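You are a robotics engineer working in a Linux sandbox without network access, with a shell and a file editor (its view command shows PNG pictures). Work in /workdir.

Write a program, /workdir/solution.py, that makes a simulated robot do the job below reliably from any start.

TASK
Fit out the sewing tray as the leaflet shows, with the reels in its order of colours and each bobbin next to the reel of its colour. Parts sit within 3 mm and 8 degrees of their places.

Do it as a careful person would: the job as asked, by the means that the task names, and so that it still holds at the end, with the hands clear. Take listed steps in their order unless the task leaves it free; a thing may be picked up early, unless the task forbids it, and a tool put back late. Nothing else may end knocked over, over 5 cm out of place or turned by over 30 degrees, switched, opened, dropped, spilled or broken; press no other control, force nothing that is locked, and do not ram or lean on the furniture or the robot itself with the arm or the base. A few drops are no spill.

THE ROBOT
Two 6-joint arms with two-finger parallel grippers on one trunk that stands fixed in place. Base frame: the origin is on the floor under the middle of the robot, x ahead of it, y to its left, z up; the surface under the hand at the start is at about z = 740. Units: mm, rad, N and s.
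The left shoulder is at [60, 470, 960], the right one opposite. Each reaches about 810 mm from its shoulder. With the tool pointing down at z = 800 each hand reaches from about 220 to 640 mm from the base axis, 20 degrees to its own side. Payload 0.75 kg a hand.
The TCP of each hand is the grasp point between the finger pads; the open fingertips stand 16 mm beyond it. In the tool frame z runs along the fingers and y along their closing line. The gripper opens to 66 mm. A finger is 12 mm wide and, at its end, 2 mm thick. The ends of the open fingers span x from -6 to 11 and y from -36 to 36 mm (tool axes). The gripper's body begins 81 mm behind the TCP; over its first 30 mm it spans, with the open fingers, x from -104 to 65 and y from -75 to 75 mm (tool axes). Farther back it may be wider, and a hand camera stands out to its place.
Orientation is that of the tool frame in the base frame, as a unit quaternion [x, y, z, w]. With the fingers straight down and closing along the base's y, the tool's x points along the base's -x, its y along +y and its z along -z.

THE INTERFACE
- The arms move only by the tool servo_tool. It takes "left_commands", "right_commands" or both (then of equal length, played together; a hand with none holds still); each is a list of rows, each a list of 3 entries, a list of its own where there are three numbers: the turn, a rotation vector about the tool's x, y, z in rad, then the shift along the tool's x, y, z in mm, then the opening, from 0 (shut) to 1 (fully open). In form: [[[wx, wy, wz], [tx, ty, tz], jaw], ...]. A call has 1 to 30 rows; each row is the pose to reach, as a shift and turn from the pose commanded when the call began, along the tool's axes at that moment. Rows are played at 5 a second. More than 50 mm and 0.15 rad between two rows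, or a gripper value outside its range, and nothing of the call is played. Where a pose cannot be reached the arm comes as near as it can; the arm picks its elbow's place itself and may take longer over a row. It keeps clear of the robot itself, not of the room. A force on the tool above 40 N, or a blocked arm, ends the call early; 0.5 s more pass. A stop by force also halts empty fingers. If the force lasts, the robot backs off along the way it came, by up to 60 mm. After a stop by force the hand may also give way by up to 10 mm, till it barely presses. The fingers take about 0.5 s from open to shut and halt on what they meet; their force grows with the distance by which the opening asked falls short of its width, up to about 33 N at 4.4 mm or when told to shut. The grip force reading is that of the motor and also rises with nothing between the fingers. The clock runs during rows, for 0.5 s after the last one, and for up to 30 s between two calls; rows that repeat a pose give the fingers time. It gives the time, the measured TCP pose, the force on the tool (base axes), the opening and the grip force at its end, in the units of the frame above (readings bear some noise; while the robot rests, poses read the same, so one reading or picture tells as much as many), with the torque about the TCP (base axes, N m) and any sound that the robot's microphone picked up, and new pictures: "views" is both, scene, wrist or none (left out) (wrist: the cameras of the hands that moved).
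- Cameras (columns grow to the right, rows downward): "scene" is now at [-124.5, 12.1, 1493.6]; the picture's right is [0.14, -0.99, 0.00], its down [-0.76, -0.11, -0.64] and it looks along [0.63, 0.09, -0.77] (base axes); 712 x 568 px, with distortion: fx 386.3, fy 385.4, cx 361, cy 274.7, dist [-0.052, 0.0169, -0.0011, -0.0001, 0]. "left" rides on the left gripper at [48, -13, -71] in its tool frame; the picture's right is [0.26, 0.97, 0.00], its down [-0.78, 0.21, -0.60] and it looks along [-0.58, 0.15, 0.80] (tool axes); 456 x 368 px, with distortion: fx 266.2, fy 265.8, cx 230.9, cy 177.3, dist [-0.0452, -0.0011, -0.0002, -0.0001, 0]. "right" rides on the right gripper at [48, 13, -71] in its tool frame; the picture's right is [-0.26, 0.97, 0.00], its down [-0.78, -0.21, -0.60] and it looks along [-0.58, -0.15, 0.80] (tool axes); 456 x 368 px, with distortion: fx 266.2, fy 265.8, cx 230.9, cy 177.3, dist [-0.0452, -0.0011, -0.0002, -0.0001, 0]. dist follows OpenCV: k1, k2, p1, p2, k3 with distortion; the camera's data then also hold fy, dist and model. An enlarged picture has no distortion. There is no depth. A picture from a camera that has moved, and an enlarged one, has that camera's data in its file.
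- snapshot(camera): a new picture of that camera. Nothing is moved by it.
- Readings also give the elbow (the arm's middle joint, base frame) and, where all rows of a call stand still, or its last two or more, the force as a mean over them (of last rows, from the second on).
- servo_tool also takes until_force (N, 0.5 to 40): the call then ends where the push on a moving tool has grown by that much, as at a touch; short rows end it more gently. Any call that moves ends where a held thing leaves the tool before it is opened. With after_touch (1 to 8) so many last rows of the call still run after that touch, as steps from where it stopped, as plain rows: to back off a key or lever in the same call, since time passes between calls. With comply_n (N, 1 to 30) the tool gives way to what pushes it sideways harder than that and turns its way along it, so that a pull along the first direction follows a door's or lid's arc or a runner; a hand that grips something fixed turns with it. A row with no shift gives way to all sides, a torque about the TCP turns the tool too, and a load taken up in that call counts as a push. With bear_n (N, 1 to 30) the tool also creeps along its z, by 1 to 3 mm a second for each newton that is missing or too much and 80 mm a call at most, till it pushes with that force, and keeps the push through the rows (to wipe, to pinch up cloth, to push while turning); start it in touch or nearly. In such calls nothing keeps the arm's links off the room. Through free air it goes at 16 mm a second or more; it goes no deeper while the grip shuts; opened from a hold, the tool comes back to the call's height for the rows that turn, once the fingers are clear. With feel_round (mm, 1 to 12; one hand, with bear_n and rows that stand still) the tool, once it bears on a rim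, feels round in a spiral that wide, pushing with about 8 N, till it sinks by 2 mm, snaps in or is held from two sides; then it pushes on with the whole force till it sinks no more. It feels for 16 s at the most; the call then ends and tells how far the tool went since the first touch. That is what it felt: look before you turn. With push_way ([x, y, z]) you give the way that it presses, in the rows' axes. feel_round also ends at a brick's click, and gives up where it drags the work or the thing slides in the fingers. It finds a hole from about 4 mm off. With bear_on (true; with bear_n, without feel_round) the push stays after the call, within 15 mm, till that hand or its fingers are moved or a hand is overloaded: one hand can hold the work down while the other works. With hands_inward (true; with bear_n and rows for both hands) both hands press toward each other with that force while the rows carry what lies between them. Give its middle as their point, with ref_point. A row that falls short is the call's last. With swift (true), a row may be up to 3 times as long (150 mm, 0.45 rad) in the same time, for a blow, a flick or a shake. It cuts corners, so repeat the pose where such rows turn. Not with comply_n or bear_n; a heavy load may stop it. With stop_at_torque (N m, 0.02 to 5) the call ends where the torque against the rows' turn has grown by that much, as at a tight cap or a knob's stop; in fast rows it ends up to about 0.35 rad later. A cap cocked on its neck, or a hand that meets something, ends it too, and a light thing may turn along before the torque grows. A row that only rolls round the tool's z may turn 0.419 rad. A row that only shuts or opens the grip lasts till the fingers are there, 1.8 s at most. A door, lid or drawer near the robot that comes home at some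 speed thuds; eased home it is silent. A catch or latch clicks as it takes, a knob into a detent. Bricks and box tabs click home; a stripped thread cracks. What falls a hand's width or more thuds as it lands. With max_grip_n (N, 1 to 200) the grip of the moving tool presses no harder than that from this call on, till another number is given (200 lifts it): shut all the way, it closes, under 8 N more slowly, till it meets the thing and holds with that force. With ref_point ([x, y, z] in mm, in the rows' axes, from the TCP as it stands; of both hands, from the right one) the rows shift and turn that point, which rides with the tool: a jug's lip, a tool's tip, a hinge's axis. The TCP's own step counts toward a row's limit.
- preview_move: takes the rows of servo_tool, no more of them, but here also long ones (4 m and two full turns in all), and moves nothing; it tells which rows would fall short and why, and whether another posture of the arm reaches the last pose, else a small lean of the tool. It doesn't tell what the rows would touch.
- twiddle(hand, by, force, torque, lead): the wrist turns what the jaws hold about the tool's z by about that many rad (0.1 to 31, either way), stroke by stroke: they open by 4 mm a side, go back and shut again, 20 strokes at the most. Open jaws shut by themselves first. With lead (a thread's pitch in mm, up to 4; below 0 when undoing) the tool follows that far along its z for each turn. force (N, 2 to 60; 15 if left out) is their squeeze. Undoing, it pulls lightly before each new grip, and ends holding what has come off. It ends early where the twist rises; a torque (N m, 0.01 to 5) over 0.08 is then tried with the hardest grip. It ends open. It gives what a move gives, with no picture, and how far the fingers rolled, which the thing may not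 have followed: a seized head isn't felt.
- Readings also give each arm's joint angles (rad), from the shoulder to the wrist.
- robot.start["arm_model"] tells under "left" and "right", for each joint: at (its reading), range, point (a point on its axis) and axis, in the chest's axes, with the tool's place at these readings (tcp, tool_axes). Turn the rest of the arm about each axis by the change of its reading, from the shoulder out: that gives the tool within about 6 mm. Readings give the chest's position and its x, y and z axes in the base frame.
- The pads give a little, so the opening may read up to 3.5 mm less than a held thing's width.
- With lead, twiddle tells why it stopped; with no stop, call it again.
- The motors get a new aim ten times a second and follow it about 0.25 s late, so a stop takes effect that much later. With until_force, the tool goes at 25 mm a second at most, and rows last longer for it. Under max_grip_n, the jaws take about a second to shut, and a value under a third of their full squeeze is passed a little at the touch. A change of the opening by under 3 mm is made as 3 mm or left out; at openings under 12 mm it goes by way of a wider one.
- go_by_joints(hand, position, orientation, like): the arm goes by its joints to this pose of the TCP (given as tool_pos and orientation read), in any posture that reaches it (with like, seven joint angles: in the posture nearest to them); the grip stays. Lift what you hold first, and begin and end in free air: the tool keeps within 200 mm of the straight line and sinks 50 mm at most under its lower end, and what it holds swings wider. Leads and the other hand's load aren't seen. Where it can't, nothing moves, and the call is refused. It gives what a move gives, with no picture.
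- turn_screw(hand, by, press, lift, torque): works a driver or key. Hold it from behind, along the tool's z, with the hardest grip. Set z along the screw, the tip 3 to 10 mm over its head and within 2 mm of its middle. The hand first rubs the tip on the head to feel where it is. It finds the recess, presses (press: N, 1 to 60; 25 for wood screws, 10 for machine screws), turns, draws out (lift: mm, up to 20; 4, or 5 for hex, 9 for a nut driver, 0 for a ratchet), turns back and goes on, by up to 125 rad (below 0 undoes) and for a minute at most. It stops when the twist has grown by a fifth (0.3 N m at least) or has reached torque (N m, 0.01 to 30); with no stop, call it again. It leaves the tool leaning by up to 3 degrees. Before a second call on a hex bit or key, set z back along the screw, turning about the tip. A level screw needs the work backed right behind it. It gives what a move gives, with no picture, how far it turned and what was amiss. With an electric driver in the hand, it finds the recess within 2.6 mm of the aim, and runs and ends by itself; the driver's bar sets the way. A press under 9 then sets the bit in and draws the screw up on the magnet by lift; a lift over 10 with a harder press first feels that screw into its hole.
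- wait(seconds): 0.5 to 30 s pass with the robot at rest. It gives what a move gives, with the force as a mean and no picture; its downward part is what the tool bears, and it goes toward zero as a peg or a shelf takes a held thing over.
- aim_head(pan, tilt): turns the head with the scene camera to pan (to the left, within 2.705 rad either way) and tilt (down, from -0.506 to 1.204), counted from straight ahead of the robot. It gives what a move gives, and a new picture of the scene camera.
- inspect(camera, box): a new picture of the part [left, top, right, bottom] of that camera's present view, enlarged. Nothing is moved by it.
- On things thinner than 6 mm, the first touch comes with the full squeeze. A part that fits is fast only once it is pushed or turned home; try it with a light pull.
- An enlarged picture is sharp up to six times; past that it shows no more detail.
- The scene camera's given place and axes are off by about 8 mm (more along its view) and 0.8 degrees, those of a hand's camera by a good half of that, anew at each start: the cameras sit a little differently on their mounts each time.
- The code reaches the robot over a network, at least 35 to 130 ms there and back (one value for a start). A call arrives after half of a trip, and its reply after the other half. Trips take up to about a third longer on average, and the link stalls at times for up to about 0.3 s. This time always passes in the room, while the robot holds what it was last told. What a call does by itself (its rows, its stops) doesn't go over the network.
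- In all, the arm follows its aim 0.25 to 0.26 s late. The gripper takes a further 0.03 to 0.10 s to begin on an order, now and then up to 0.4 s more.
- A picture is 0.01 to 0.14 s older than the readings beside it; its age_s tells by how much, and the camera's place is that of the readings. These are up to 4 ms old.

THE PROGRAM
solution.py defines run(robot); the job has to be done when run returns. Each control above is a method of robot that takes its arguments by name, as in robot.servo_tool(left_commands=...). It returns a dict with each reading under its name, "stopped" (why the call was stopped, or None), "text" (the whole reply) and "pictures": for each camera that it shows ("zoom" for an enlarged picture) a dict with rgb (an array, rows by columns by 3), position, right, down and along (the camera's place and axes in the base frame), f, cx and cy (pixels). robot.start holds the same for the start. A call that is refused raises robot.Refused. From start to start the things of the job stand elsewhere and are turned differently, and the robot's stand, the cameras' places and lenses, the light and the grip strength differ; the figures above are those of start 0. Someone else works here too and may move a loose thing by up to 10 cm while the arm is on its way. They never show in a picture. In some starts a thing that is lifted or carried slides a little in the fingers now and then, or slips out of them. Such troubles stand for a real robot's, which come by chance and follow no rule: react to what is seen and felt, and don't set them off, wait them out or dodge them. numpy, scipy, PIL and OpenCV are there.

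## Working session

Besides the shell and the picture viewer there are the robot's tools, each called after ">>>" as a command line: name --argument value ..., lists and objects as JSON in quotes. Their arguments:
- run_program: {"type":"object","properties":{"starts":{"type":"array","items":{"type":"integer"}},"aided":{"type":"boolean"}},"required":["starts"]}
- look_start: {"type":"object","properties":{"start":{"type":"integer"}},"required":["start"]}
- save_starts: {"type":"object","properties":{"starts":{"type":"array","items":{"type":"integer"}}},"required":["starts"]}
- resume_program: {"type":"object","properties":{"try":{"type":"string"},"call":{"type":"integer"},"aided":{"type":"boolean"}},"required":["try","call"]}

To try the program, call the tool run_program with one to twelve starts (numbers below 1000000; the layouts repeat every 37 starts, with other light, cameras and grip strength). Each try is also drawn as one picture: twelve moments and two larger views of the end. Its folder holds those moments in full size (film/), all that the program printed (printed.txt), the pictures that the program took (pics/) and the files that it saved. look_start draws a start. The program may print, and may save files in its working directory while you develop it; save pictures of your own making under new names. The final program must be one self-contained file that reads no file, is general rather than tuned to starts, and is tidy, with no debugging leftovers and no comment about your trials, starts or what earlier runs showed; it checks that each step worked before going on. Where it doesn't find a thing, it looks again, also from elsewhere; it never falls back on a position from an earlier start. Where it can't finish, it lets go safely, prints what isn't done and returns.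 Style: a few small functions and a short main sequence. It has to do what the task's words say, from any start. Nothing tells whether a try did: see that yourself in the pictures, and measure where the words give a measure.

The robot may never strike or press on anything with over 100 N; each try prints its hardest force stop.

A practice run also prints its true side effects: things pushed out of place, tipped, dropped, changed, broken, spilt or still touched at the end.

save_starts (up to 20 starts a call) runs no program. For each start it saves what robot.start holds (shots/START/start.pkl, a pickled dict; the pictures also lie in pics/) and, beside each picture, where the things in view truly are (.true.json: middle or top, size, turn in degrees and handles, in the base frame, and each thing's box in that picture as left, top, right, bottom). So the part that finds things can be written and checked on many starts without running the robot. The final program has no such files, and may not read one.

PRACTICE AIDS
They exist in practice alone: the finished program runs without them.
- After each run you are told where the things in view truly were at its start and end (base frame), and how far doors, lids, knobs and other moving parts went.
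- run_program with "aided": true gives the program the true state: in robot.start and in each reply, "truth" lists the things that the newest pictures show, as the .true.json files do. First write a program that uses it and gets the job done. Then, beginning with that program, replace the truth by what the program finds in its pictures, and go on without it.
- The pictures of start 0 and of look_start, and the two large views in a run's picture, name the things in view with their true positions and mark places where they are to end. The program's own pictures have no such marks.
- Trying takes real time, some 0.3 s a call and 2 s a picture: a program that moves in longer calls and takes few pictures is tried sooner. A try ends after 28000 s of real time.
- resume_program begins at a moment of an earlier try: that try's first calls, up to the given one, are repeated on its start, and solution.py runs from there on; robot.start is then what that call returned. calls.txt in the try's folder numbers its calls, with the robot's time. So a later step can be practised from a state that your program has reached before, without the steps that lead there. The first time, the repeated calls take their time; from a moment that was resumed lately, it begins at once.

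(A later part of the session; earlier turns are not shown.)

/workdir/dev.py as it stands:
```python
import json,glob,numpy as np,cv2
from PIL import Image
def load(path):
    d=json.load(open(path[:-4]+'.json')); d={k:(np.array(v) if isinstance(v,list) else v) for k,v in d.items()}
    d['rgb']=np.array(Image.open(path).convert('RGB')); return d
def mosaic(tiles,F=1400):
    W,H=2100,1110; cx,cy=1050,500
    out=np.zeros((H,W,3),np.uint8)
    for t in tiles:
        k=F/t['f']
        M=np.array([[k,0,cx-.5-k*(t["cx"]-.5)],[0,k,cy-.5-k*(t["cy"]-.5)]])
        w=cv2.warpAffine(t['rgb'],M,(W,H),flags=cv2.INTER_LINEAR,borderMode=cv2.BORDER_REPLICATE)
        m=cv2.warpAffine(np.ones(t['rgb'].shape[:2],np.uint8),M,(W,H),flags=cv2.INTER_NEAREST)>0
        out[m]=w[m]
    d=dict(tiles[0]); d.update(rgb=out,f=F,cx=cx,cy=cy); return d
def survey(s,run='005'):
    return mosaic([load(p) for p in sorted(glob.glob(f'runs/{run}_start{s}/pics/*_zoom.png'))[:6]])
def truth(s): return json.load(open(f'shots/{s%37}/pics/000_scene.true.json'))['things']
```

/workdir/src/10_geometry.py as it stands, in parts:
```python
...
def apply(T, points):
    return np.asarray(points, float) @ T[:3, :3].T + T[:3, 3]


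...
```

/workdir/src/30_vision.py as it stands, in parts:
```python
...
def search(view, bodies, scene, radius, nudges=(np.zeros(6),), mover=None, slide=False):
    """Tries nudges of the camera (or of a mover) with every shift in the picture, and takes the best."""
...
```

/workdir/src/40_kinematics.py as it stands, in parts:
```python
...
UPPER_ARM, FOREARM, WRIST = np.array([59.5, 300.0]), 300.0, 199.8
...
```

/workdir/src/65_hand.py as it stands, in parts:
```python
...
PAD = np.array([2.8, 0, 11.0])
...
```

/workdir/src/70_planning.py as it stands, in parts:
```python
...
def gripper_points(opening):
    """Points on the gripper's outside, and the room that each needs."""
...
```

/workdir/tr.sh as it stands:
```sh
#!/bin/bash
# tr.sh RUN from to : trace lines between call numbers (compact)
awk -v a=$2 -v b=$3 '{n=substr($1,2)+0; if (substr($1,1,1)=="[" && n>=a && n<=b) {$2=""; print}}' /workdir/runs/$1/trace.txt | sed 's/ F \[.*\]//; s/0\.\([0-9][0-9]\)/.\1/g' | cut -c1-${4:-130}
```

>>> run_program --starts '[3]'

```text
start 3: the program ran to its end; ended at 13 s after 127 calls; force stops 0; side effects: none; picture: runs/015_start3/film.png
truly, at the start (base frame, mm): sewing tray middle [600.0, -62.0, 761.0], turned -86.0 degrees; long divider middle [444.0, 15.0, 757.0], turned -80.0 degrees; short divider middle [365.0, 1.0, 757.0], turned -80.0 degrees; short divider middle [405.0, 8.0, 757.0], turned -80.0 degrees; bobbin rail middle [347.0, 175.0, 761.0], turned -115.0 degrees; cotton reel middle [554.0, 294.0, 761.0], turned 84.0 degrees; wound bobbin middle [446.0, 214.0, 746.0], turned 39.0 degrees; cotton reel middle [622.0, 146.0, 761.0], turned -146.0 degrees; wound bobbin middle [436.0, 384.0, 746.0], turned -153.0 degrees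; cotton reel middle [730.0, 255.0, 761.0], turned -151.0 degrees; wound bobbin middle [579.0, 203.0, 746.0], turned -75.0 degrees; cotton reel middle [657.0, 215.0, 761.0], turned 77.0 degrees; wound bobbin middle [551.0, 140.0, 746.0], turned 112.0 degrees; cotton reel middle [601.0, 284.0, 761.0], turned -93.0 degrees; wound bobbin middle [349.0, 297.0, 746.0], turned 136.0 degrees; pincushion middle [500.0, -303.0, 765.0], turned -56.0 degrees
truly, at the end (base frame, mm): sewing tray middle [600.0, -62.0, 761.0], turned -86.0 degrees; long divider middle [444.0, 15.0, 757.0], turned -80.0 degrees; short divider middle [365.0, 1.0, 757.0], turned -80.0 degrees; short divider middle [405.0, 8.0, 757.0], turned -80.0 degrees; bobbin rail middle [347.0, 175.0, 761.0], turned -115.0 degrees; cotton reel middle [554.0, 294.0, 761.0], turned 84.0 degrees; wound bobbin middle [446.0, 214.0, 746.0], turned 39.0 degrees; cotton reel middle [622.0, 146.0, 761.0], turned -146.0 degrees; wound bobbin middle [436.0, 384.0, 746.0], turned -153.0 degrees; cotton reel middle [730.0, 255.0, 761.0], turned -151.0 degrees; wound bobbin middle [579.0, 203.0, 746.0], turned -75.0 degrees; cotton reel middle [657.0, 215.0, 761.0], turned 77.0 degrees; wound bobbin middle [551.0, 140.0, 746.0], turned 112.0 degrees; cotton reel middle [601.0, 284.0, 761.0], turned -93.0 degrees; wound bobbin middle [349.0, 297.0, 746.0], turned 136.0 degrees; pincushion middle [500.0, -303.0, 765.0], turned -56.0 degrees
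```

```bash
cd /workdir && python3 - <<'E'
import pickle,glob
L=pickle.load(open(sorted(glob.glob('runs/015*/log.pkl'))[0],'rb')); print(len(L))
for e in L[:3]+L[7:8]: print(e[:4],len(e[4]),e[5][:700],'\n')
E
```

```text
126
(60, 755, 0, -40) 30 left hand would fall short: row 8, 9, 10, 11, 12, 13, 14, 15, 16, 17, 18, 19, 20, 21, 22, 23, 24, 25, 26, 27, 28, 29, 30 (row 8: the arm would meet the robot's body; short by 7.0 mm and 0.0 rad; no clear posture reaches the last pose from here) 

(60, 755, 0, -20) 30 left hand would fall short: row 11, 12, 13, 14, 15, 16, 17, 18, 19, 20, 21, 22, 23, 24, 25, 26, 27, 28, 29, 30 (row 11: the arm would meet the robot's body; short by 12.0 mm and 0.0 rad; no clear posture reaches the last pose from here) 

(60, 755, 0, 0) 30 left hand would fall short: row 23, 26, 27, 28, 29, 30 (row 23: the arm would meet the robot's body; short by 5.0 mm and 0.0 rad; no clear posture reaches the last pose from here) 

(60, 755, -0.8, 25) 30 left hand would fall short: row 18, 19, 20, 21, 22, 23, 24, 25, 26, 27, 28, 29, 30 (row 18: the arm would meet the robot's body; short by 3.0 mm and 0.0 rad; no clear posture reaches the last pose from here) 
```

```bash
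cd /workdir && export OMP_NUM_THREADS=1 && cat > t29.py <<'E'
from core import *
import re
L=pickle.load(open('runs/015_start3/log.pkl','rb')); D=[]
pts,needs=gripper_points(40)
for y,z,az,tilt,Ts,t in L:
    m=re.search(r"\(row (\d+): ([^;)]*)",t)
    if not m: print(y,z,az,tilt,'ok to',apply(Ts[-1],PAD)[0].round()) if y!=450 and z<760 else 0; D.append((Ts[-1],None)); continue
    n=int(m[1]); T=Ts[n-1]; w=apply(T,(0,0,-WRIST)); P=apply(T,pts); i=P[:,0].argmin()
    if 'body' in m[2]: D.append((Ts[n-2] if n>1 else None,T))
    if y==60 and z in(755,850): print(y,z,az,tilt,'pad x',apply(T,PAD)[0].round(),m[2][-12:],'wrist',w.round(),'rear',P[i].round())
pickle.dump(D,open('v/body.pkl','wb'))
v=survey(0)
E
python3 t29.py 2>&1 | head -70
```

```text
60 755 0 -40 pad x 344.0 robot's body wrist [206.  60. 915.] rear [175.  82. 791.]
60 755 0 -20 pad x 320.0 robot's body wrist [245.  60. 952.] rear [173.  82. 846.]
60 755 0 0 pad x 224.0 robot's body wrist [227.  60. 966.] rear [162.  32. 847.]
60 755 0 25 pad x 264.0 robot's body wrist [177.  60. 947.] rear [163.  30. 908.]
60 755 0 50 pad x 320.0 robot's body wrist [160.  60. 893.] rear [164.  30. 851.]
60 755 -0.8 -20 pad x 400.0 the shoulder wrist [348. 114. 952.] rear [282. 150. 846.]
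60 755 -0.8 0 pad x 232.0 robot's body wrist [234.  58. 966.] rear [158.  29. 847.]
60 755 -0.8 25 pad x 264.0 robot's body wrist [204. 122. 947.] rear [165.  55. 826.]
60 755 -1.57 -40 ok to 264.0
60 755 -1.57 -20 pad x 248.0 robot's body wrist [248. 135. 952.] rear [173. 124. 830.]
60 755 -1.57 0 pad x 232.0 robot's body wrist [232.  57. 966.] rear [157.  89. 847.]
60 755 -1.57 25 pad x 248.0 robot's body wrist [248. 147. 947.] rear [173. 125. 826.]
60 755 -1.57 50 ok to 328.0
60 755 0.8 -40 pad x 304.0 robot's body wrist [208. -39. 915.] rear [170. -46. 791.]
60 755 0.8 -20 pad x 288.0 robot's body wrist [236.   6. 952.] rear [170. -30. 846.]
60 755 0.8 0 pad x 232.0 robot's body wrist [234.  62. 966.] rear [158.  91. 847.]
60 755 0.8 25 pad x 264.0 robot's body wrist [204.  -2. 947.] rear [165.  65. 826.]
60 755 0.8 50 pad x 288.0 robot's body wrist [177. -55. 893.] rear [158. -31. 851.]
60 850 -0.8 -40 pad x 280.0 the shoulder wrist [ 184.  159. 1010.] rear [146. 166. 886.]
60 850 -0.8 -20 pad x 384.0 the shoulder wrist [ 332.  114. 1047.] rear [266. 150. 941.]
250 755 -1.57 50 ok to 288.0
```

```bash
cd /workdir && export OMP_NUM_THREADS=1 && python3 - <<'E'
from core import *
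D=pickle.load(open('v/body.pkl','rb')); pts,needs=gripper_points(40)
free=np.array([apply(a,pts) for a,b in D if a is not None]); blk=np.array([apply(b,pts) for a,b in D if b is not None])
for Z in (820,830,840,850,860,870,880):
    f=lambda P:np.where(P[...,2]<Z,P[...,0],999).min(1)
    print(Z,'blocked max rear x',np.sort(f(blk))[-5:].round(),'free min',np.sort(f(free))[:5].round())
E
```

```text
820 blocked max rear x [999. 999. 999. 999. 999.] free min [175. 177. 177. 178. 178.]
830 blocked max rear x [191. 193. 205. 205. 210.] free min [165. 173. 173. 173. 173.]
840 blocked max rear x [186. 186. 187. 187. 210.] free min [ 53. 106. 106. 139. 156.]
850 blocked max rear x [179. 181. 182. 182. 210.] free min [ 53.  90. 106. 126. 127.]
860 blocked max rear x [175. 175. 176. 178. 178.] free min [21. 42. 50. 74. 81.]
870 blocked max rear x [174. 174. 175. 175. 175.] free min [21. 31. 50. 58. 71.]
880 blocked max rear x [173. 173. 175. 175. 175.] free min [10. 31. 42. 58. 71.]
```

```bash
cd /workdir && ./tr.sh 014_start1 735 792 170 | grep -v "held\|reach"|cut -c1-150; ./tr.sh 014_start1 872 896 230 | grep -v "held\|reach" | cut -c1-210; ./tr.sh 014_start3 630 646 | grep -v "held\|look"
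```

```text
[738  look 235 r corr 0.2 -0.3 0.1 | -1 -1 -0 trat:.68 lond:.34 shod:.91 rair:.69 purb:.56 pinp:.17 canc:.85 ribr:.93
[738  LAND block h 18.4 err 0.2 0.6 18.3 | 0 -2 -5 w 52.4
[740  look 236 r corr -0.3 -0.0 -0.0 | -1 -1 -0 trat:.49 lond:.27 shod:.95 pinp:.33 canc:.71 ribr:.90 neec:.00
[740  LAND block h 4.7 err 0.9 1.3 4.7 | 3 1 0 w 52.4
[742  look 237 r corr -0.1 0.0 0.0 | -0 -0 -0 trat:.51 lond:.27 shod:.94 pinp:.16 canc:.68 ribr:.90 neec:.14
[742  LAND block h 4.5 err 0.8 1.4 4.4 | 4 1 1 w 52.4
[744  look 238 r corr -0.1 -0.0 -0.0 | -0 -0 -0 trat:.52 lond:.28 shod:.94 pinp:.21 canc:.69 ribr:.90 neec:.01
[744  LAND block h 3.7 err 0.8 1.4 3.5 | 3 5 2 w 52.4
[746  look 239 r corr 0.1 0.0 0.1 | 1 0 -0 trat:.23 lond:.25 shod:.02 pinp:.12 canc:.69 ribr:.89 blob:.35 neec:.79
[748  look 240 r corr 0.2 1.5 -0.5 | 0 -1 -2 trat:.65 lond:.44 shod:.72 shod:.00 purr:.24 rair:.47 greb:.65 purb:.68 pinp:.36 canc:.95 ribr:.96 blob:.
[748  RELEASED block 0.2 0.8 0.0 | 0 -0 0 True
[748  PLAN thimble right tilt 0 cost 1.1 grip [ 0. -0. 11.7] from [ 355.76 -247.63 740. ]
[751  look 241 r corr 1.3 -0.3 0.2 | 1 -1 1 trat:.75 lond:.52 shod:.50 purr:.39 pinp:.41 canc:.89 ribr:.92 blob:.88 thit:.73
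[753  look 242 r corr 0.1 -0.2 0.3 | -1 -0 -1 trat:.73 lond:.21 shod:.76 canc:.80 ribr:.87 blob:.85 thit:.70
[755  look 243 r corr 0.1 0.1 0.1 | -0 -0 -0 trat:.70 ribr:.88 blob:.97 thit:.77
[757  look 244 r corr -0.1 -0.0 -0.1 | 0 0 -1 trat:.74 ribr:.86 thit:.67
[762  look 245 r corr 0.5 0.5 -0.3 | 0 -1 -1 trat:.50 racr:.93 lond:.62 shod:.84 rair:.41 greb:.74 purb:.72 pinp:.19 blob:.56
[762  LAND thimble h 42.1 err -1.4 -2.9 42.1 | -13 -3 -9 w 15.9
[764  look 246 r corr -0.2 0.3 0.1 | -0 -0 0 trat:.61 racr:1.00 lond:.47 shod:.87 rair:.47 purb:.66 pinp:.16 blob:.67
[764  LAND thimble h 26.0 err 0.1 -0.1 26.0 | 5 -1 -5 w 15.9
[769  look 247 r corr 0.2 -0.0 0.1 | 0 -1 -0 trat:.56 lond:.42 shod:.85 rair:.61 purb:.63 pinp:.17 blob:.56
[769  LAND thimble h 7.3 err 0.9 -0.8 7.3 | 0 1 -3 w 15.9
[771  look 248 r corr -0.3 0.1 -0.1 | 1 0 0 trat:.52 lond:.37 shod:.82 shod:.23 rair:.80 purb:.64 pinp:.20 blob:.68
[771  LAND thimble h 1.5 err 0.7 -1.3 1.5 | -3 0 -11 w 15.9
[773  look 249 r corr 0.1 -0.0 0.1 | 0 0 0 trat:.49 lond:.35 shod:.85 shod:.01 rair:.80 purb:.96 pinp:.14 ribr:.92 blob:.69 thit:.19
[775  look 250 r corr -0.0 0.1 -0.1 | 1 -0 1 trat:.47 racr:1.00 lond:.52 shod:.76 rair:.39 greb:.74 purb:.73 pinp:.07 ribr:.97 blob:.60 thit:.18
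[775  TROUBLE it is not where it should be
[775  RELEASED thimble -0.2 -0.1 0.0 | 0 -0 -2 True
[785  survey 251
[785  UPDATE lond:.56 shod:.57 shod:.00 redr:.78 blur:.65 yelr:.53 grer:.67 purr:.66 rair:.19 redb:.74 blub:.51 yelb:.79 greb:.75 purb:.84 pinp:.35 ca
[785  moved tray 485.8 -68.5 740.0 | -0 0 -1646 -> 486.6 -66.4 740.0 | -0 0 -1648
[785  moved short divider 490.5 -159.4 740.0 | -0 -0 -41 -> 0.0 0.0 0.0 | 0 0 0 LOST
[785  moved rail 460.4 -6.4 747.0 | 0 0 1496 -> 0.0 0.0 0.0 | 0 0 0 LOST
[785  PLAN canister right tilt 0 cost 0.8 grip [ 0. -0. 38.7] from [ 505.75 -187.75 747. ]
[788  look 252 r corr -0.2 -1.4 -0.3 | 3 -1 3 trat:.42 lond:.63 shod:.76 blub:.82 yelb:.23 greb:.72 purb:.72 pinp:.13 canc:.65 blob:.77 thit:.41
[790  look 253 r corr 0.3 0.3 0.1 | 2 -1 1 trat:.27 lond:.68 shod:.86 yelb:.02 greb:.20 purb:.53 pinp:.33 canc:.67 ribr:.56 blob:.79 thit:.35
[792  look 254 r corr 0.0 0.0 0.0 | 0 0 0 trat:.00 lond:.00 shod:.00 greb:.00 purb:.00 pinp:.00 canc:.00 blob:.00 thit:.00
[792  TROUBLE it is not where it should be
[874  look 278 r corr 0.8 -0.2 0.2 | 2 -3 2 trat:.60 lond:.78 shod:.67 grer:.67 purr:.79 blub:.61 yelb:.70 greb:.63 purb:.64 pinp:.29 canc:.75 blob:.82
[874  LAND needle case h 59.4 err 0.3 -2.5 59.4 | -8 -3 -5 w 14.6
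[876  look 279 r corr 0.1 -0.1 0.0 | 1 -1 -0 trat:.61 lond:.77 shod:.68 purr:.72 yelb:.54 greb:.56 purb:.66 pinp:.14 canc:.68 blob:.60
[876  LAND needle case h 33.0 err 0.2 0.4 33.0 | 1 -2 -1 w 14.6
[881  look 280 r corr 0.0 -0.2 -0.1 | 0 0 1 trat:.57 lond:.72 shod:.56 purr:.70 purb:.48 pinp:.16 canc:.78 blob:.40 thit:.15
[881  LAND needle case h 14.0 err 0.4 0.5 14.0 | -0 3 4 w 14.6
[883  look 281 r corr -0.0 0.0 0.2 | -0 -0 0 trat:.51 lond:.66 shod:.65 purb:.75 pinp:.17 canc:.78 blob:.39 thit:.53
[883  LAND needle case h -1.3 err 0.6 0.8 -1.3 | -2 1 5 w 14.6
[885  look 282 r corr -0.1 -0.1 -0.1 | 1 0 1 trat:.56 lond:.60 shod:.56 pinp:.17 canc:.77 ribr:.93 blob:.06 thit:.41 neec:.15
[887  look 283 r corr 0.1 -0.1 -0.1 | -0 -0 -1 trat:.70 lond:.75 shod:.69 grer:.59 purr:.77 blub:.91 yelb:.65 greb:.54 purb:.69 pinp:.25 canc:.81 ribr:.97 blob:.22 thit:.21 neec:.36
[887  RELEASED needle case 0.0 0.0 0.0 | 0 0 0 True
[896  survey 284
[896  UPDATE lond:.56 shod:.58 redr:.80 blur:.65 yelr:.52 grer:.66 purr:.67 redb:.74 blub:.51 yelb:.78 greb:.75 purb:.83 pinp:.10 canc:.60 ribr:.90 blob:.43 thit:.58 neec:.07
[896  moved pincushion 518.2 -130.0 740.0 | 0 -0 -0 -> 520.1 -128.0 740.0 | 0 0 -0
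[896  moved needle case 458.2 -192.5 762.6 | 0 0 2017 -> 472.2 -197.7 740.0 | -0 0 0
[896  PLAN needle case right tilt -10 cost 1.9 grip [ 0. 0. 5.48] from [ 472.24 -197.74 740. ]
[637  LAND purple bobbin h 36.2 err 1.0 2.3 36.2 | 8 5 5 w 19.0
[639  reach 2 miss 1.8 -1.4 0.3 -1.6 | 3 8 5 run-in 0 w 19.0
[640  LAND purple bobbin h 21.8 err -0.0 1.9 21.8 | 5 -4 -6 w 19.0
[642  reach 2 miss 0.7 -0.3 0.2 -1.1 | -1 -5 1 run-in 0 w 19.0
[644  LAND purple bobbin h 4.1 err -0.2 0.4 3.8 | -45 28 1 w 19.0
[646  LAND purple bobbin h 2.2 err 0.0 -1.7 1.9 | -50 31 6 w 19.0
[646  TROUBLE a pose is out of reach
```

```bash
cd /workdir && export OMP_NUM_THREADS=1 && python3 lk.py 014_start1 r250 250 r283 283 r254 254
```

```text
(no output)
```

View /workdir/v/a.png

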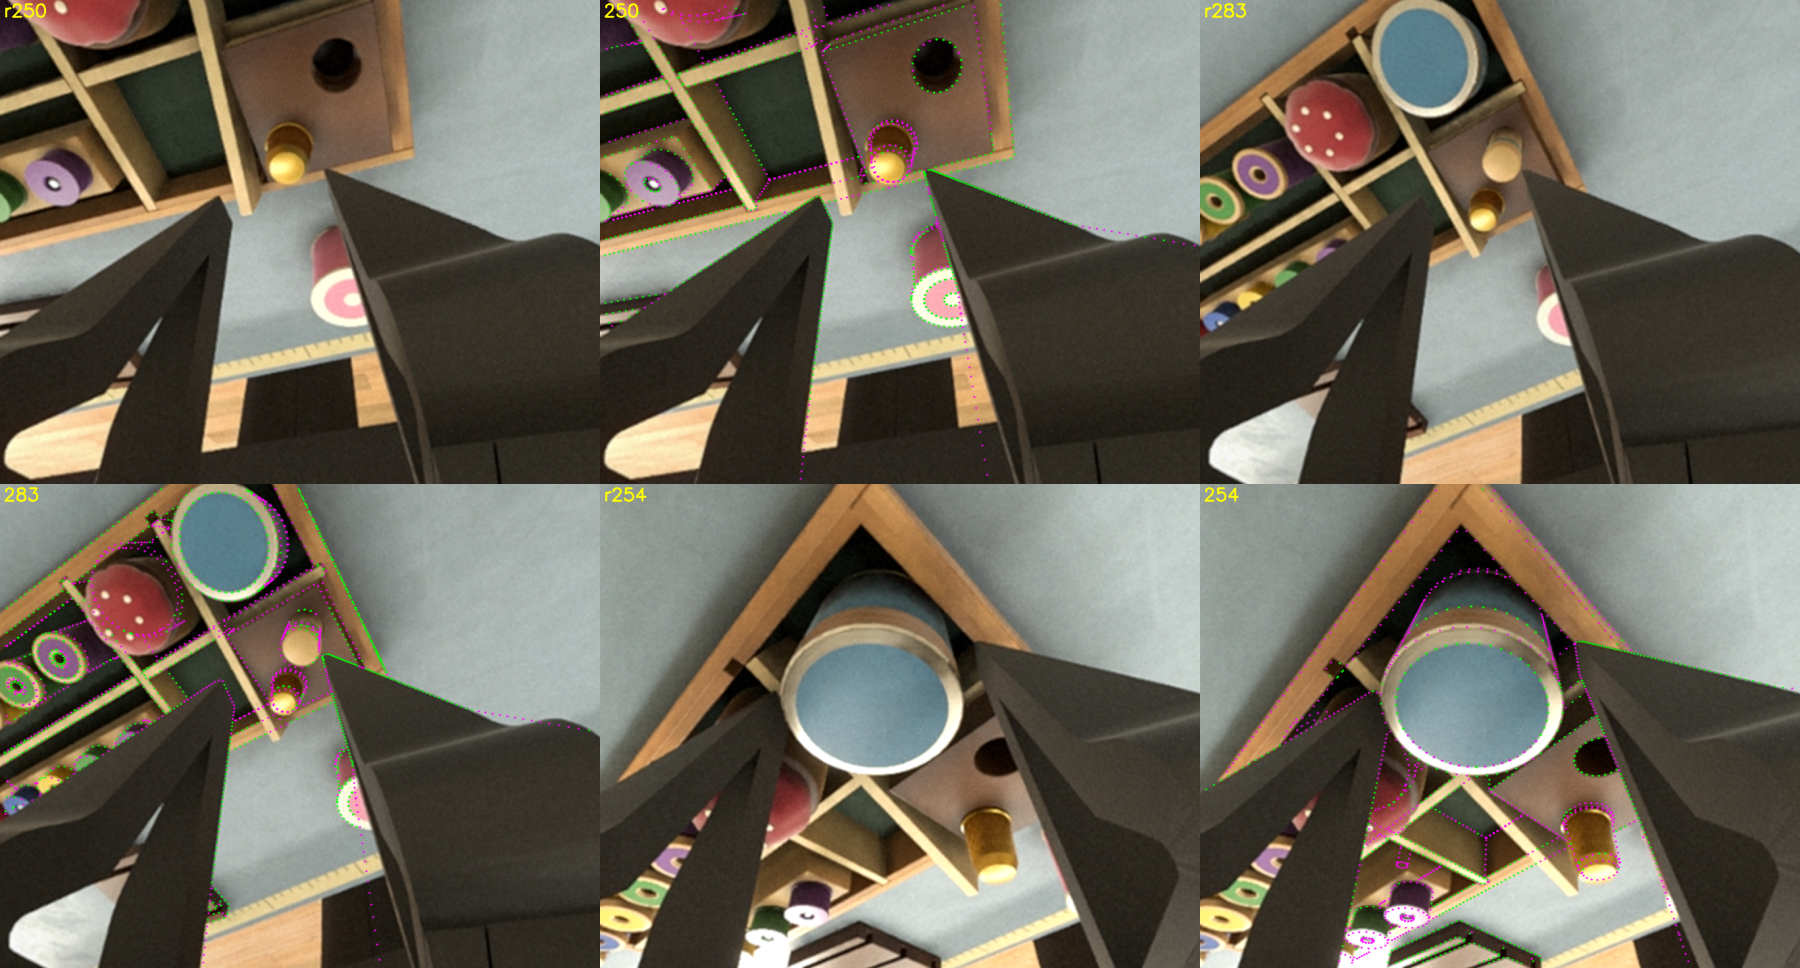

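```bash
cd /workdir; wc -l src/*.py; cat build.sh
```

```text
   72 src/10_geometry.py
  162 src/20_solids.py
  126 src/25_parts.py
  275 src/30_vision.py
   63 src/40_kinematics.py
  165 src/50_finding.py
  105 src/55_table.py
   75 src/60_arm.py
  179 src/65_hand.py
  159 src/70_planning.py
  190 src/80_handling.py
   28 src/90_main.py
 1599 total
#!/bin/bash
# usage: build.sh [extra files appended after src/*.py]
cd /workdir
python3 - "$@" <<'PY'
import glob,sys
parts=[open(f).read().strip('\n') for f in sorted(glob.glob('src/[0-9]*.py'))+sys.argv[1:]]
open('solution.py','w').write('\n\n\n'.join(parts)+'\n')
PY
python3 -c "import ast;ast.parse(open('/workdir/solution.py').read())" && wc -l solution.py
```

```bash
cd /workdir; cat src/10_geometry.py src/20_solids.py src/25_parts.py
```

```text
"""Fits out the sewing tray as its leaflet shows.

The head camera finds the parts, a planner chooses hand and grip for each, and the hand's camera
guides every grip and every insertion by fitting solid models to the edges in its pictures.
Units: mm, rad, N. A pose is a 4 x 4 matrix; a twist is a shift followed by a rotation vector.
"""
import copy
import itertools
from dataclasses import dataclass

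import cv2
import numpy as np
from scipy.spatial import ConvexHull
from scipy.spatial.transform import Rotation

TABLE = 740.0
UP = np.array([0.0, 0.0, 1.0])
norm = np.linalg.norm


class Trouble(Exception):
    """A step did not work out."""


# ---------------------------------------------------------------- poses

def pose(shift=(0, 0, 0), turn=(0, 0, 0)):
    T = np.eye(4)
    T[:3, :3] = cv2.Rodrigues(np.array(turn, float))[0]
    T[:3, 3] = shift
    return T


def upright(x, y, z=TABLE, yaw=0.0):
    return pose((x, y, z), (0, 0, yaw))


def inverse(T):
    out = np.eye(4)
    out[:3, :3] = T[:3, :3].T
    out[:3, 3] = -T[:3, :3].T @ T[:3, 3]
    return out


def apply(T, points):
    return np.asarray(points, float) @ T[:3, :3].T + T[:3, 3]


def twist(T):
    return np.concatenate([T[:3, 3], Rotation.from_matrix(T[:3, :3]).as_rotvec()])


def stepped(T, step):
    return T @ pose(step[:3], step[3:])


def raised(T, height):
    return pose((0, 0, height)) @ T


def yaw_of(T):
    return np.arctan2(T[1, 0], T[0, 0])


def wrap(angle):
    return (angle + np.pi) % (2 * np.pi) - np.pi


def unit(v):
    return v / (norm(v, axis=-1, keepdims=True) + 1e-12)


# ---------------------------------------------------------------- solids

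class Hull:
    """A convex solid with flat faces."""

    def __init__(self, corners, colour):
        self.corners, self.colour = np.array(corners, float), colour
        planes = np.unique(ConvexHull(self.corners).equations.round(6), axis=0)
        self.normals, self.offsets = planes[:, :3], planes[:, 3]
        self.low, self.high = self.corners.min(0), self.corners.max(0)
        on = np.abs(self.corners @ self.normals.T + self.offsets) < 1e-3
        pairs = itertools.combinations(range(len(on)), 2)
        self.lines = [self.corners[[i, j]] for i, j in pairs if (on[i] & on[j]).sum() >= 2]

    def hit(self, eye, rays):
        """Distance along each ray (inf for a miss), the normal there and a number for the face."""
        slope = rays @ self.normals.T
        slope[slope == 0] = 1e-12
        t = -(self.normals @ eye + self.offsets) / slope
        entries = np.where(slope < 0, t, -np.inf)
        face = entries.argmax(1)
        entry = entries.max(1)
        inside = (entry < np.where(slope > 0, t, np.inf).min(1)) & (entry > 0)
        return np.where(inside, entry, np.inf), self.normals[face], face

    def edges(self, eye, spacing):
        return [line_points(a, b, spacing) for a, b in self.lines]

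    def distance(self, points):
        outside = np.maximum(np.maximum(self.low - points, points - self.high), 0)
        planes = (points @ self.normals.T + self.offsets).max(1)
        return np.where(planes > 0, np.maximum(planes, norm(outside, axis=1)), planes)


class Round:
    """An upright cylinder or cone."""

    def __init__(self, radius, z0, z1, colour, at=(0, 0), top_radius=None):
        self.at, self.z0, self.z1, self.colour = np.array(at, float), z0, z1, colour
        self.r0, self.r1 = radius, radius if top_radius is None else top_radius
        self.taper = (self.r1 - self.r0) / (z1 - z0)
        widest = max(self.r0, self.r1)
        self.low, self.high = np.r_[self.at - widest, z0], np.r_[self.at + widest, z1]

    def hit(self, eye, rays):
        o, d, dz = eye[:2] - self.at, rays[:, :2], rays[:, 2] + 1e-12
        r = self.r0 + self.taper * (eye[2] - self.z0)
        a = (d * d).sum(1) - (self.taper * dz) ** 2 + 1e-12
        b = d @ o - r * self.taper * dz
        root = b * b - a * (o @ o - r * r)
        t = (-b - np.sqrt(np.maximum(root, 0))) / a
        z = eye[2] + t * dz
        t = np.where((root > 0) & (z > self.z0) & (z < self.z1) & (t > 0), t, np.inf)
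        out = unit(o + np.minimum(t, 1e6)[:, None] * d)
        normals = unit(np.c_[out, np.full(len(t), -self.taper)])
        level, radius, sign = (self.z1, self.r1, 1) if eye[2] > self.z1 else (self.z0, self.r0, -1)
        t_end = (level - eye[2]) / dz
        end = (t_end > 0) & (t_end < t) & (norm(o + t_end[:, None] * d, axis=1) < radius)
        normals[end] = sign * UP
        return np.where(end, t_end, t), normals, end.astype(int)

    def edges(self, eye, spacing):
        found = []
        for z, r in ((self.z0, self.r0), (self.z1, self.r1)):
            a = np.linspace(0, 2 * np.pi, int(np.clip(2 * np.pi * r / spacing, 12, 48)), endpoint=False)
            ring = np.c_[np.cos(a), np.sin(a), 0 * a]
            found.append((np.r_[self.at, z] + r * ring, np.cross(UP, ring)))
        o = eye[:2] - self.at
        cosine = (self.r0 + self.taper * (eye[2] - self.z0)) / (norm(o) + 1e-9)
        if abs(cosine) < 1 and self.z1 - self.z0 > 1:
            for a in np.arctan2(o[1], o[0]) + np.arccos(cosine) * np.array([-1, 1]):
                out = np.array([np.cos(a), np.sin(a)])
                found.append(line_points(np.r_[self.at + self.r0 * out, self.z0],
                                         np.r_[self.at + self.r1 * out, self.z1], spacing))
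        return found

    def distance(self, points):
        z = points[:, 2]
        side = norm(points[:, :2] - self.at, axis=1) - self.r0 - self.taper * (z.clip(self.z0, self.z1) - self.z0)
        end = np.maximum(self.z0 - z, z - self.z1)
        return np.hypot(np.maximum(side, 0), np.maximum(end, 0)) + np.minimum(np.maximum(side, end), 0)


class Soft(Round):
    """A slice of a smooth dome, with no change of shade to the next."""

    def hit(self, eye, rays):
        t, normals, face = super().hit(eye, rays)
        return t, 0 * normals + 0.6 * UP, face


def box(xs, ys, zs, colour):
    return Hull(list(itertools.product(xs, ys, zs)), colour)


def disc(radius, z, colour, at=(0, 0), layer=1):
    """A round mark or the mouth of a hole on a top face."""
    return Round(radius, z - 0.01, z + 0.01 * layer, colour, at)


def line_points(a, b, spacing):
    count = max(1, int(norm(b - a) / spacing + 0.5))
    share = (np.arange(count) + 0.5) / count
    return a + share[:, None] * (b - a), np.tile(unit(b - a), (count, 1))


def rays_near(low, high, eye, rays):
    """Which rays pass through a bounding box."""
    t0, t1 = (low - eye) / (rays + 1e-12), (high - eye) / (rays + 1e-12)
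    leave = np.maximum(t0, t1).min(1)
    return np.flatnonzero((np.minimum(t0, t1).max(1) <= leave + 1e-6) & (leave > 0))


class Body:
    """Solids that move together. A body that rides on a carrier moves with that."""

    lost = False

    def __init__(self, name, solids, at=None):
        self.name, self.solids, self.carrier, self.local = name, solids, None, at
        self.low = np.min([s.low for s in solids], 0)
        self.high = np.max([s.high for s in solids], 0)
        self.middle, self.reach = (self.low + self.high) / 2, norm(self.high - self.low) / 2

    @property
    def pose(self):
        return self.carrier.pose @ self.local if self.carrier else self.local

    @pose.setter
    def pose(self, at):
        self.local = inverse(self.carrier.pose) @ at if self.carrier else at

    def ride(self, carrier):
        at, self.carrier = self.pose, carrier
        self.pose = at

    def rides_on(self, other):
        return self.carrier is other or isinstance(self.carrier, Body) and self.carrier.rides_on(other)

    def centre(self):
        return apply(self.pose, self.middle)

    def corners(self):
        return apply(self.pose, list(itertools.product(*zip(self.low, self.high))))

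    def outline(self):
        """Points along all edges, in the body's frame."""
        return np.concatenate([points for solid in self.solids for points, _ in solid.edges(1e4 * UP, 9)])


def clearance(points, bodies, far=20):
    """How far each point is from the table and the bodies, exact up to the given distance."""
    flat = points.reshape(-1, 3)
    gaps = np.minimum(flat[:, 2] - TABLE, far)
    for body in bodies:
        corners = body.corners()
        near = np.flatnonzero(flat[:, 2] < corners[:, 2].max() + far)
        near = near[((flat[near] > corners.min(0) - far) & (flat[near] < corners.max(0) + far)).all(1)]
        local = apply(inverse(body.pose), flat[near])
        for solid in body.solids if len(near) else ():
            gaps[near] = np.minimum(gaps[near], solid.distance(local))
    return gaps.reshape(points.shape[:-1])
# ---------------------------------------------------------------- the things of the job

COLOURS = {name: np.array(rgb, float) for name, rgb in dict(
    table=(110, 130, 140), tray=(150, 114, 72), felt=(62, 79, 69), wood=(180, 160, 116), ply=(197, 188, 145),
    walnut=(80, 60, 46), steel=(135, 140, 128), brass=(122, 108, 52), hole=(40, 32, 22), paper=(245, 253, 245),
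    red=(152, 52, 51), blue=(52, 80, 142), yellow=(190, 165, 49), green=(62, 120, 62), purple=(96, 67, 120),
    pink=(200, 128, 155), white=(200, 207, 195), teal=(68, 114, 145), plush=(135, 68, 72),
    tape=(180, 183, 140), finger=(35, 35, 35)).items()}
THREADS = ('red', 'blue', 'yellow', 'green', 'purple')
COLOURS.update({'dark ' + thread: 0.35 * COLOURS[thread] for thread in THREADS})
FLOOR, RIM, PITCH, ROW, SLOTS = 7.0, 31.0, 34.0, 30.0, (27.5, 87.5)
BLOCK_HOLE, BLOCK_PEG = (11.0, 11.0), (-12.0, -12.0)
ROUND = 24


def between_slots(half, slots):
    """The stretches from -half to half that are left by slots of 6 mm."""
    return np.reshape([-half, *(s + d for s in slots for d in (-3, 3)), half], (-1, 2))


def tray_solids():
    """x runs toward the square cells, y toward the row of pegs."""
    solids = [box((-154, 154), (-66.5, 66.5), (0, FLOOR - 0.02), 'tray'),
              box((-145, 145), (-57.5, 57.5), (FLOOR - 0.02, FLOOR), 'felt')]
    for k in (-1, 1):
        walls = ((-154, 154), (57.5 * k, 66.5 * k)), ((145 * k, 154 * k), (-57.5, 57.5))
        slots = [((x - 3, x + 3), (57.48 * k, 61.5 * k)) for x in SLOTS] + [((144.98 * k, 149 * k), (-3, 3))]
        solids += [box(xs, ys, (FLOOR, RIM - 0.04), 'tray') for xs, ys in walls]
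        solids += [box(xs, ys, (FLOOR, RIM - 0.02), 'walnut') for xs, ys in slots]
    return (solids + [Round(2.65, FLOOR, 42, 'wood', (PITCH * i - 128, ROW)) for i in range(5)]
            + [Round(3, FLOOR, 18.4, 'wood', (x, -ROW)) for x in (-111, -9)])


def divider_solids(half, notches, whole, notched):
    return ([box((-half, half), (-2.5, 2.5), whole, 'ply')]
            + [box(xs, (-2.5, 2.5), notched, 'ply') for xs in between_slots(half, notches)])


def rack_solids():
    return ([box((-45, 45), (-52, 52), (0, 5), 'walnut')]
            + [box((-45, 45), ys, (5, 12.1), 'walnut') for ys in between_slots(52, (-40, 0, 40))])


def leaflet_solids():
    """The board stands in the y-z plane, with its print toward -x; of that, the tray as seen from above."""
    return [box((0, 3), (-210, 210), (0, 300), 'paper'), box((-0.02, 0), (-197, -58), (14, 74), 'tray'),
            box((-0.04, 0), (-193, -62), (18, 70), 'felt')]


class Part(Body):
    """A thing with a seat on a base.

    width is what the fingers span, level how high their tips are, and offsets where along x they may hold.
    entry is the height over its seat at which it first meets something, play its freedom there.
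    sides is the number of turns about z that leave it alike.
    """

    def __init__(self, name, solids, base, seat, width, level, entry, play=0.5, sides=ROUND, offsets=(0,)):
        super().__init__(name, solids)
        self.base, self.seat, self.width, self.level = base, seat, width, level
        self.entry, self.play, self.sides, self.offsets = entry, play, sides, offsets

    def twins(self, at):
        """The poses that look the same as this one."""
        return at @ np.array([pose(turn=(0, 0, 2 * np.pi * i / self.sides)) for i in range(self.sides)])

    def headings(self):
        """Turns about the vertical that are close enough together to find the part by."""
        return yaws(*{ROUND: (1,), 2: (12,)}.get(self.sides, (4, np.pi / 2) if self.reach < 60 else (36, 2 * np.pi)))

    def goal(self):
        return self.base.pose @ self.seat

    def seated(self):
        misses = norm(apply(self.pose, np.eye(4, 3) * 12) - [apply(at, np.eye(4, 3) * 12) for at in self.twins(self.goal())], axis=2)
        return self.carrier is self.base and misses[:, 3].min() < 2.1 and misses.max(1).min() < 3.8


def make_dividers(tray):
    long = Part('long divider', divider_solids(148.5, SLOTS, (0, 11.5), (11.5, 24)), tray, upright(0, 0, FLOOR),
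                width=5, level=11, entry=24, sides=1, offsets=(0, -25, -50, 50, -75, 70))
    return [long] + [Part('short divider', divider_solids(61, [0], (12.5, 24), (0, 12.5)), tray,
                          upright(x, 0, FLOOR, np.pi / 2), width=5, level=12, entry=24, sides=2,
                          offsets=(-19, 19, -32, 32)) for x in SLOTS]


def make_reel(thread, tray, place):
    solids = [Round(13.4, 0, 3.2, 'wood'), Round(12.76, 3.2, 38.8, thread), Round(13.4, 38.8, 42, 'wood'),
              disc(10.9, 42, thread), disc(4.8, 42, 'wood', layer=2), disc(3, 42, 'hole', layer=3)]
    return Part(thread + ' reel', solids, tray, upright(PITCH * place - 128, ROW, FLOOR), width=26.8, level=28, entry=35)


def make_rail(tray):
    solids = [box((-81, 81), (-13, 13), (0, 33), 'wood')] + [Round(2.3, 33, 43, 'steel', (PITCH * i, 0)) for i in range(-2, 3)]
    return Part('rail', solids, tray, upright(-60, -ROW, FLOOR), width=26, level=20, entry=11.4, sides=2,
                offsets=(0, -17, 17, -34, 34, -51, 51))


def make_bobbin(thread, tray, place):
    return Part(thread + ' bobbin', [Round(10.1, 0, 12, thread), disc(3, 12, 'dark ' + thread)], tray,
                upright(PITCH * place - 128, -ROW, FLOOR + 33), width=20.2, level=3, entry=10)


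def make_tubs(tray):
    """The three round things that stand loose in cells."""
    ribbon = [Round(23, 0, 2, 'white'), Round(21.4, 2, 40.5, 'pink'), Round(23, 40.5, 42.5, 'white'),
              disc(15.9, 42.5, 'pink'), disc(5, 42.5, 'white', layer=2)]
    canister = [Round(22.7, 0, 3.8, 'steel'), Round(22.7, 3.8, 35.8, 'teal'), Round(22.7, 35.8, 48.5, 'steel'),
                disc(19, 48.5, 'teal')]
    pincushion = [Round(22.7, 0, 36, 'walnut'), Soft(20.5, 36, 41, 'plush'),
                  Soft(20.5, 41, 48.5, 'plush', top_radius=13.5), Soft(13.5, 48.5, 51.5, 'plush', top_radius=4)]
    return [Part('pincushion', pincushion, tray, upright(57.5, ROW, FLOOR), width=45.4, level=27, entry=24, play=4),
            Part('canister', canister, tray, upright(117.5, ROW, FLOOR), width=45.4, level=33, entry=24, play=4),
            Part('ribbon', ribbon, tray, upright(57.5, -ROW, FLOOR), width=46, level=29, entry=24, play=4)]


def make_stand(tray):
    """The block and the two things that it holds."""
    solids = [box((-26.3, 26.3), (-26.3, 26.3), (0, 35.6), 'walnut'), disc(8.6, 35.6, 'hole', BLOCK_HOLE),
              Round(5.4, 35.6, 47.7, 'wood', BLOCK_PEG)]
    block = Part('block', solids, tray, upright(117.5, -ROW, FLOOR), width=52.6, level=26.5, entry=24, play=1.2, sides=1)
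    thimble = [Round(9.5, 0, 1.7, 'brass'), Round(8.6, 1.7, 19, 'brass', top_radius=7.1),
               Round(7.1, 19, 21, 'brass', top_radius=6)]
    case = [Round(7.9, 0, 46, 'wood'), Round(7.9, 46, 51, 'teal'), Round(7.9, 51, 58.6, 'wood')]
    return [block, Part('thimble', thimble, block, upright(*BLOCK_PEG, 35.6), width=16.4, level=6, entry=12),
            Part('needle case', case, block, upright(*BLOCK_HOLE, 15.6), width=15.8, level=44, entry=20)]
```

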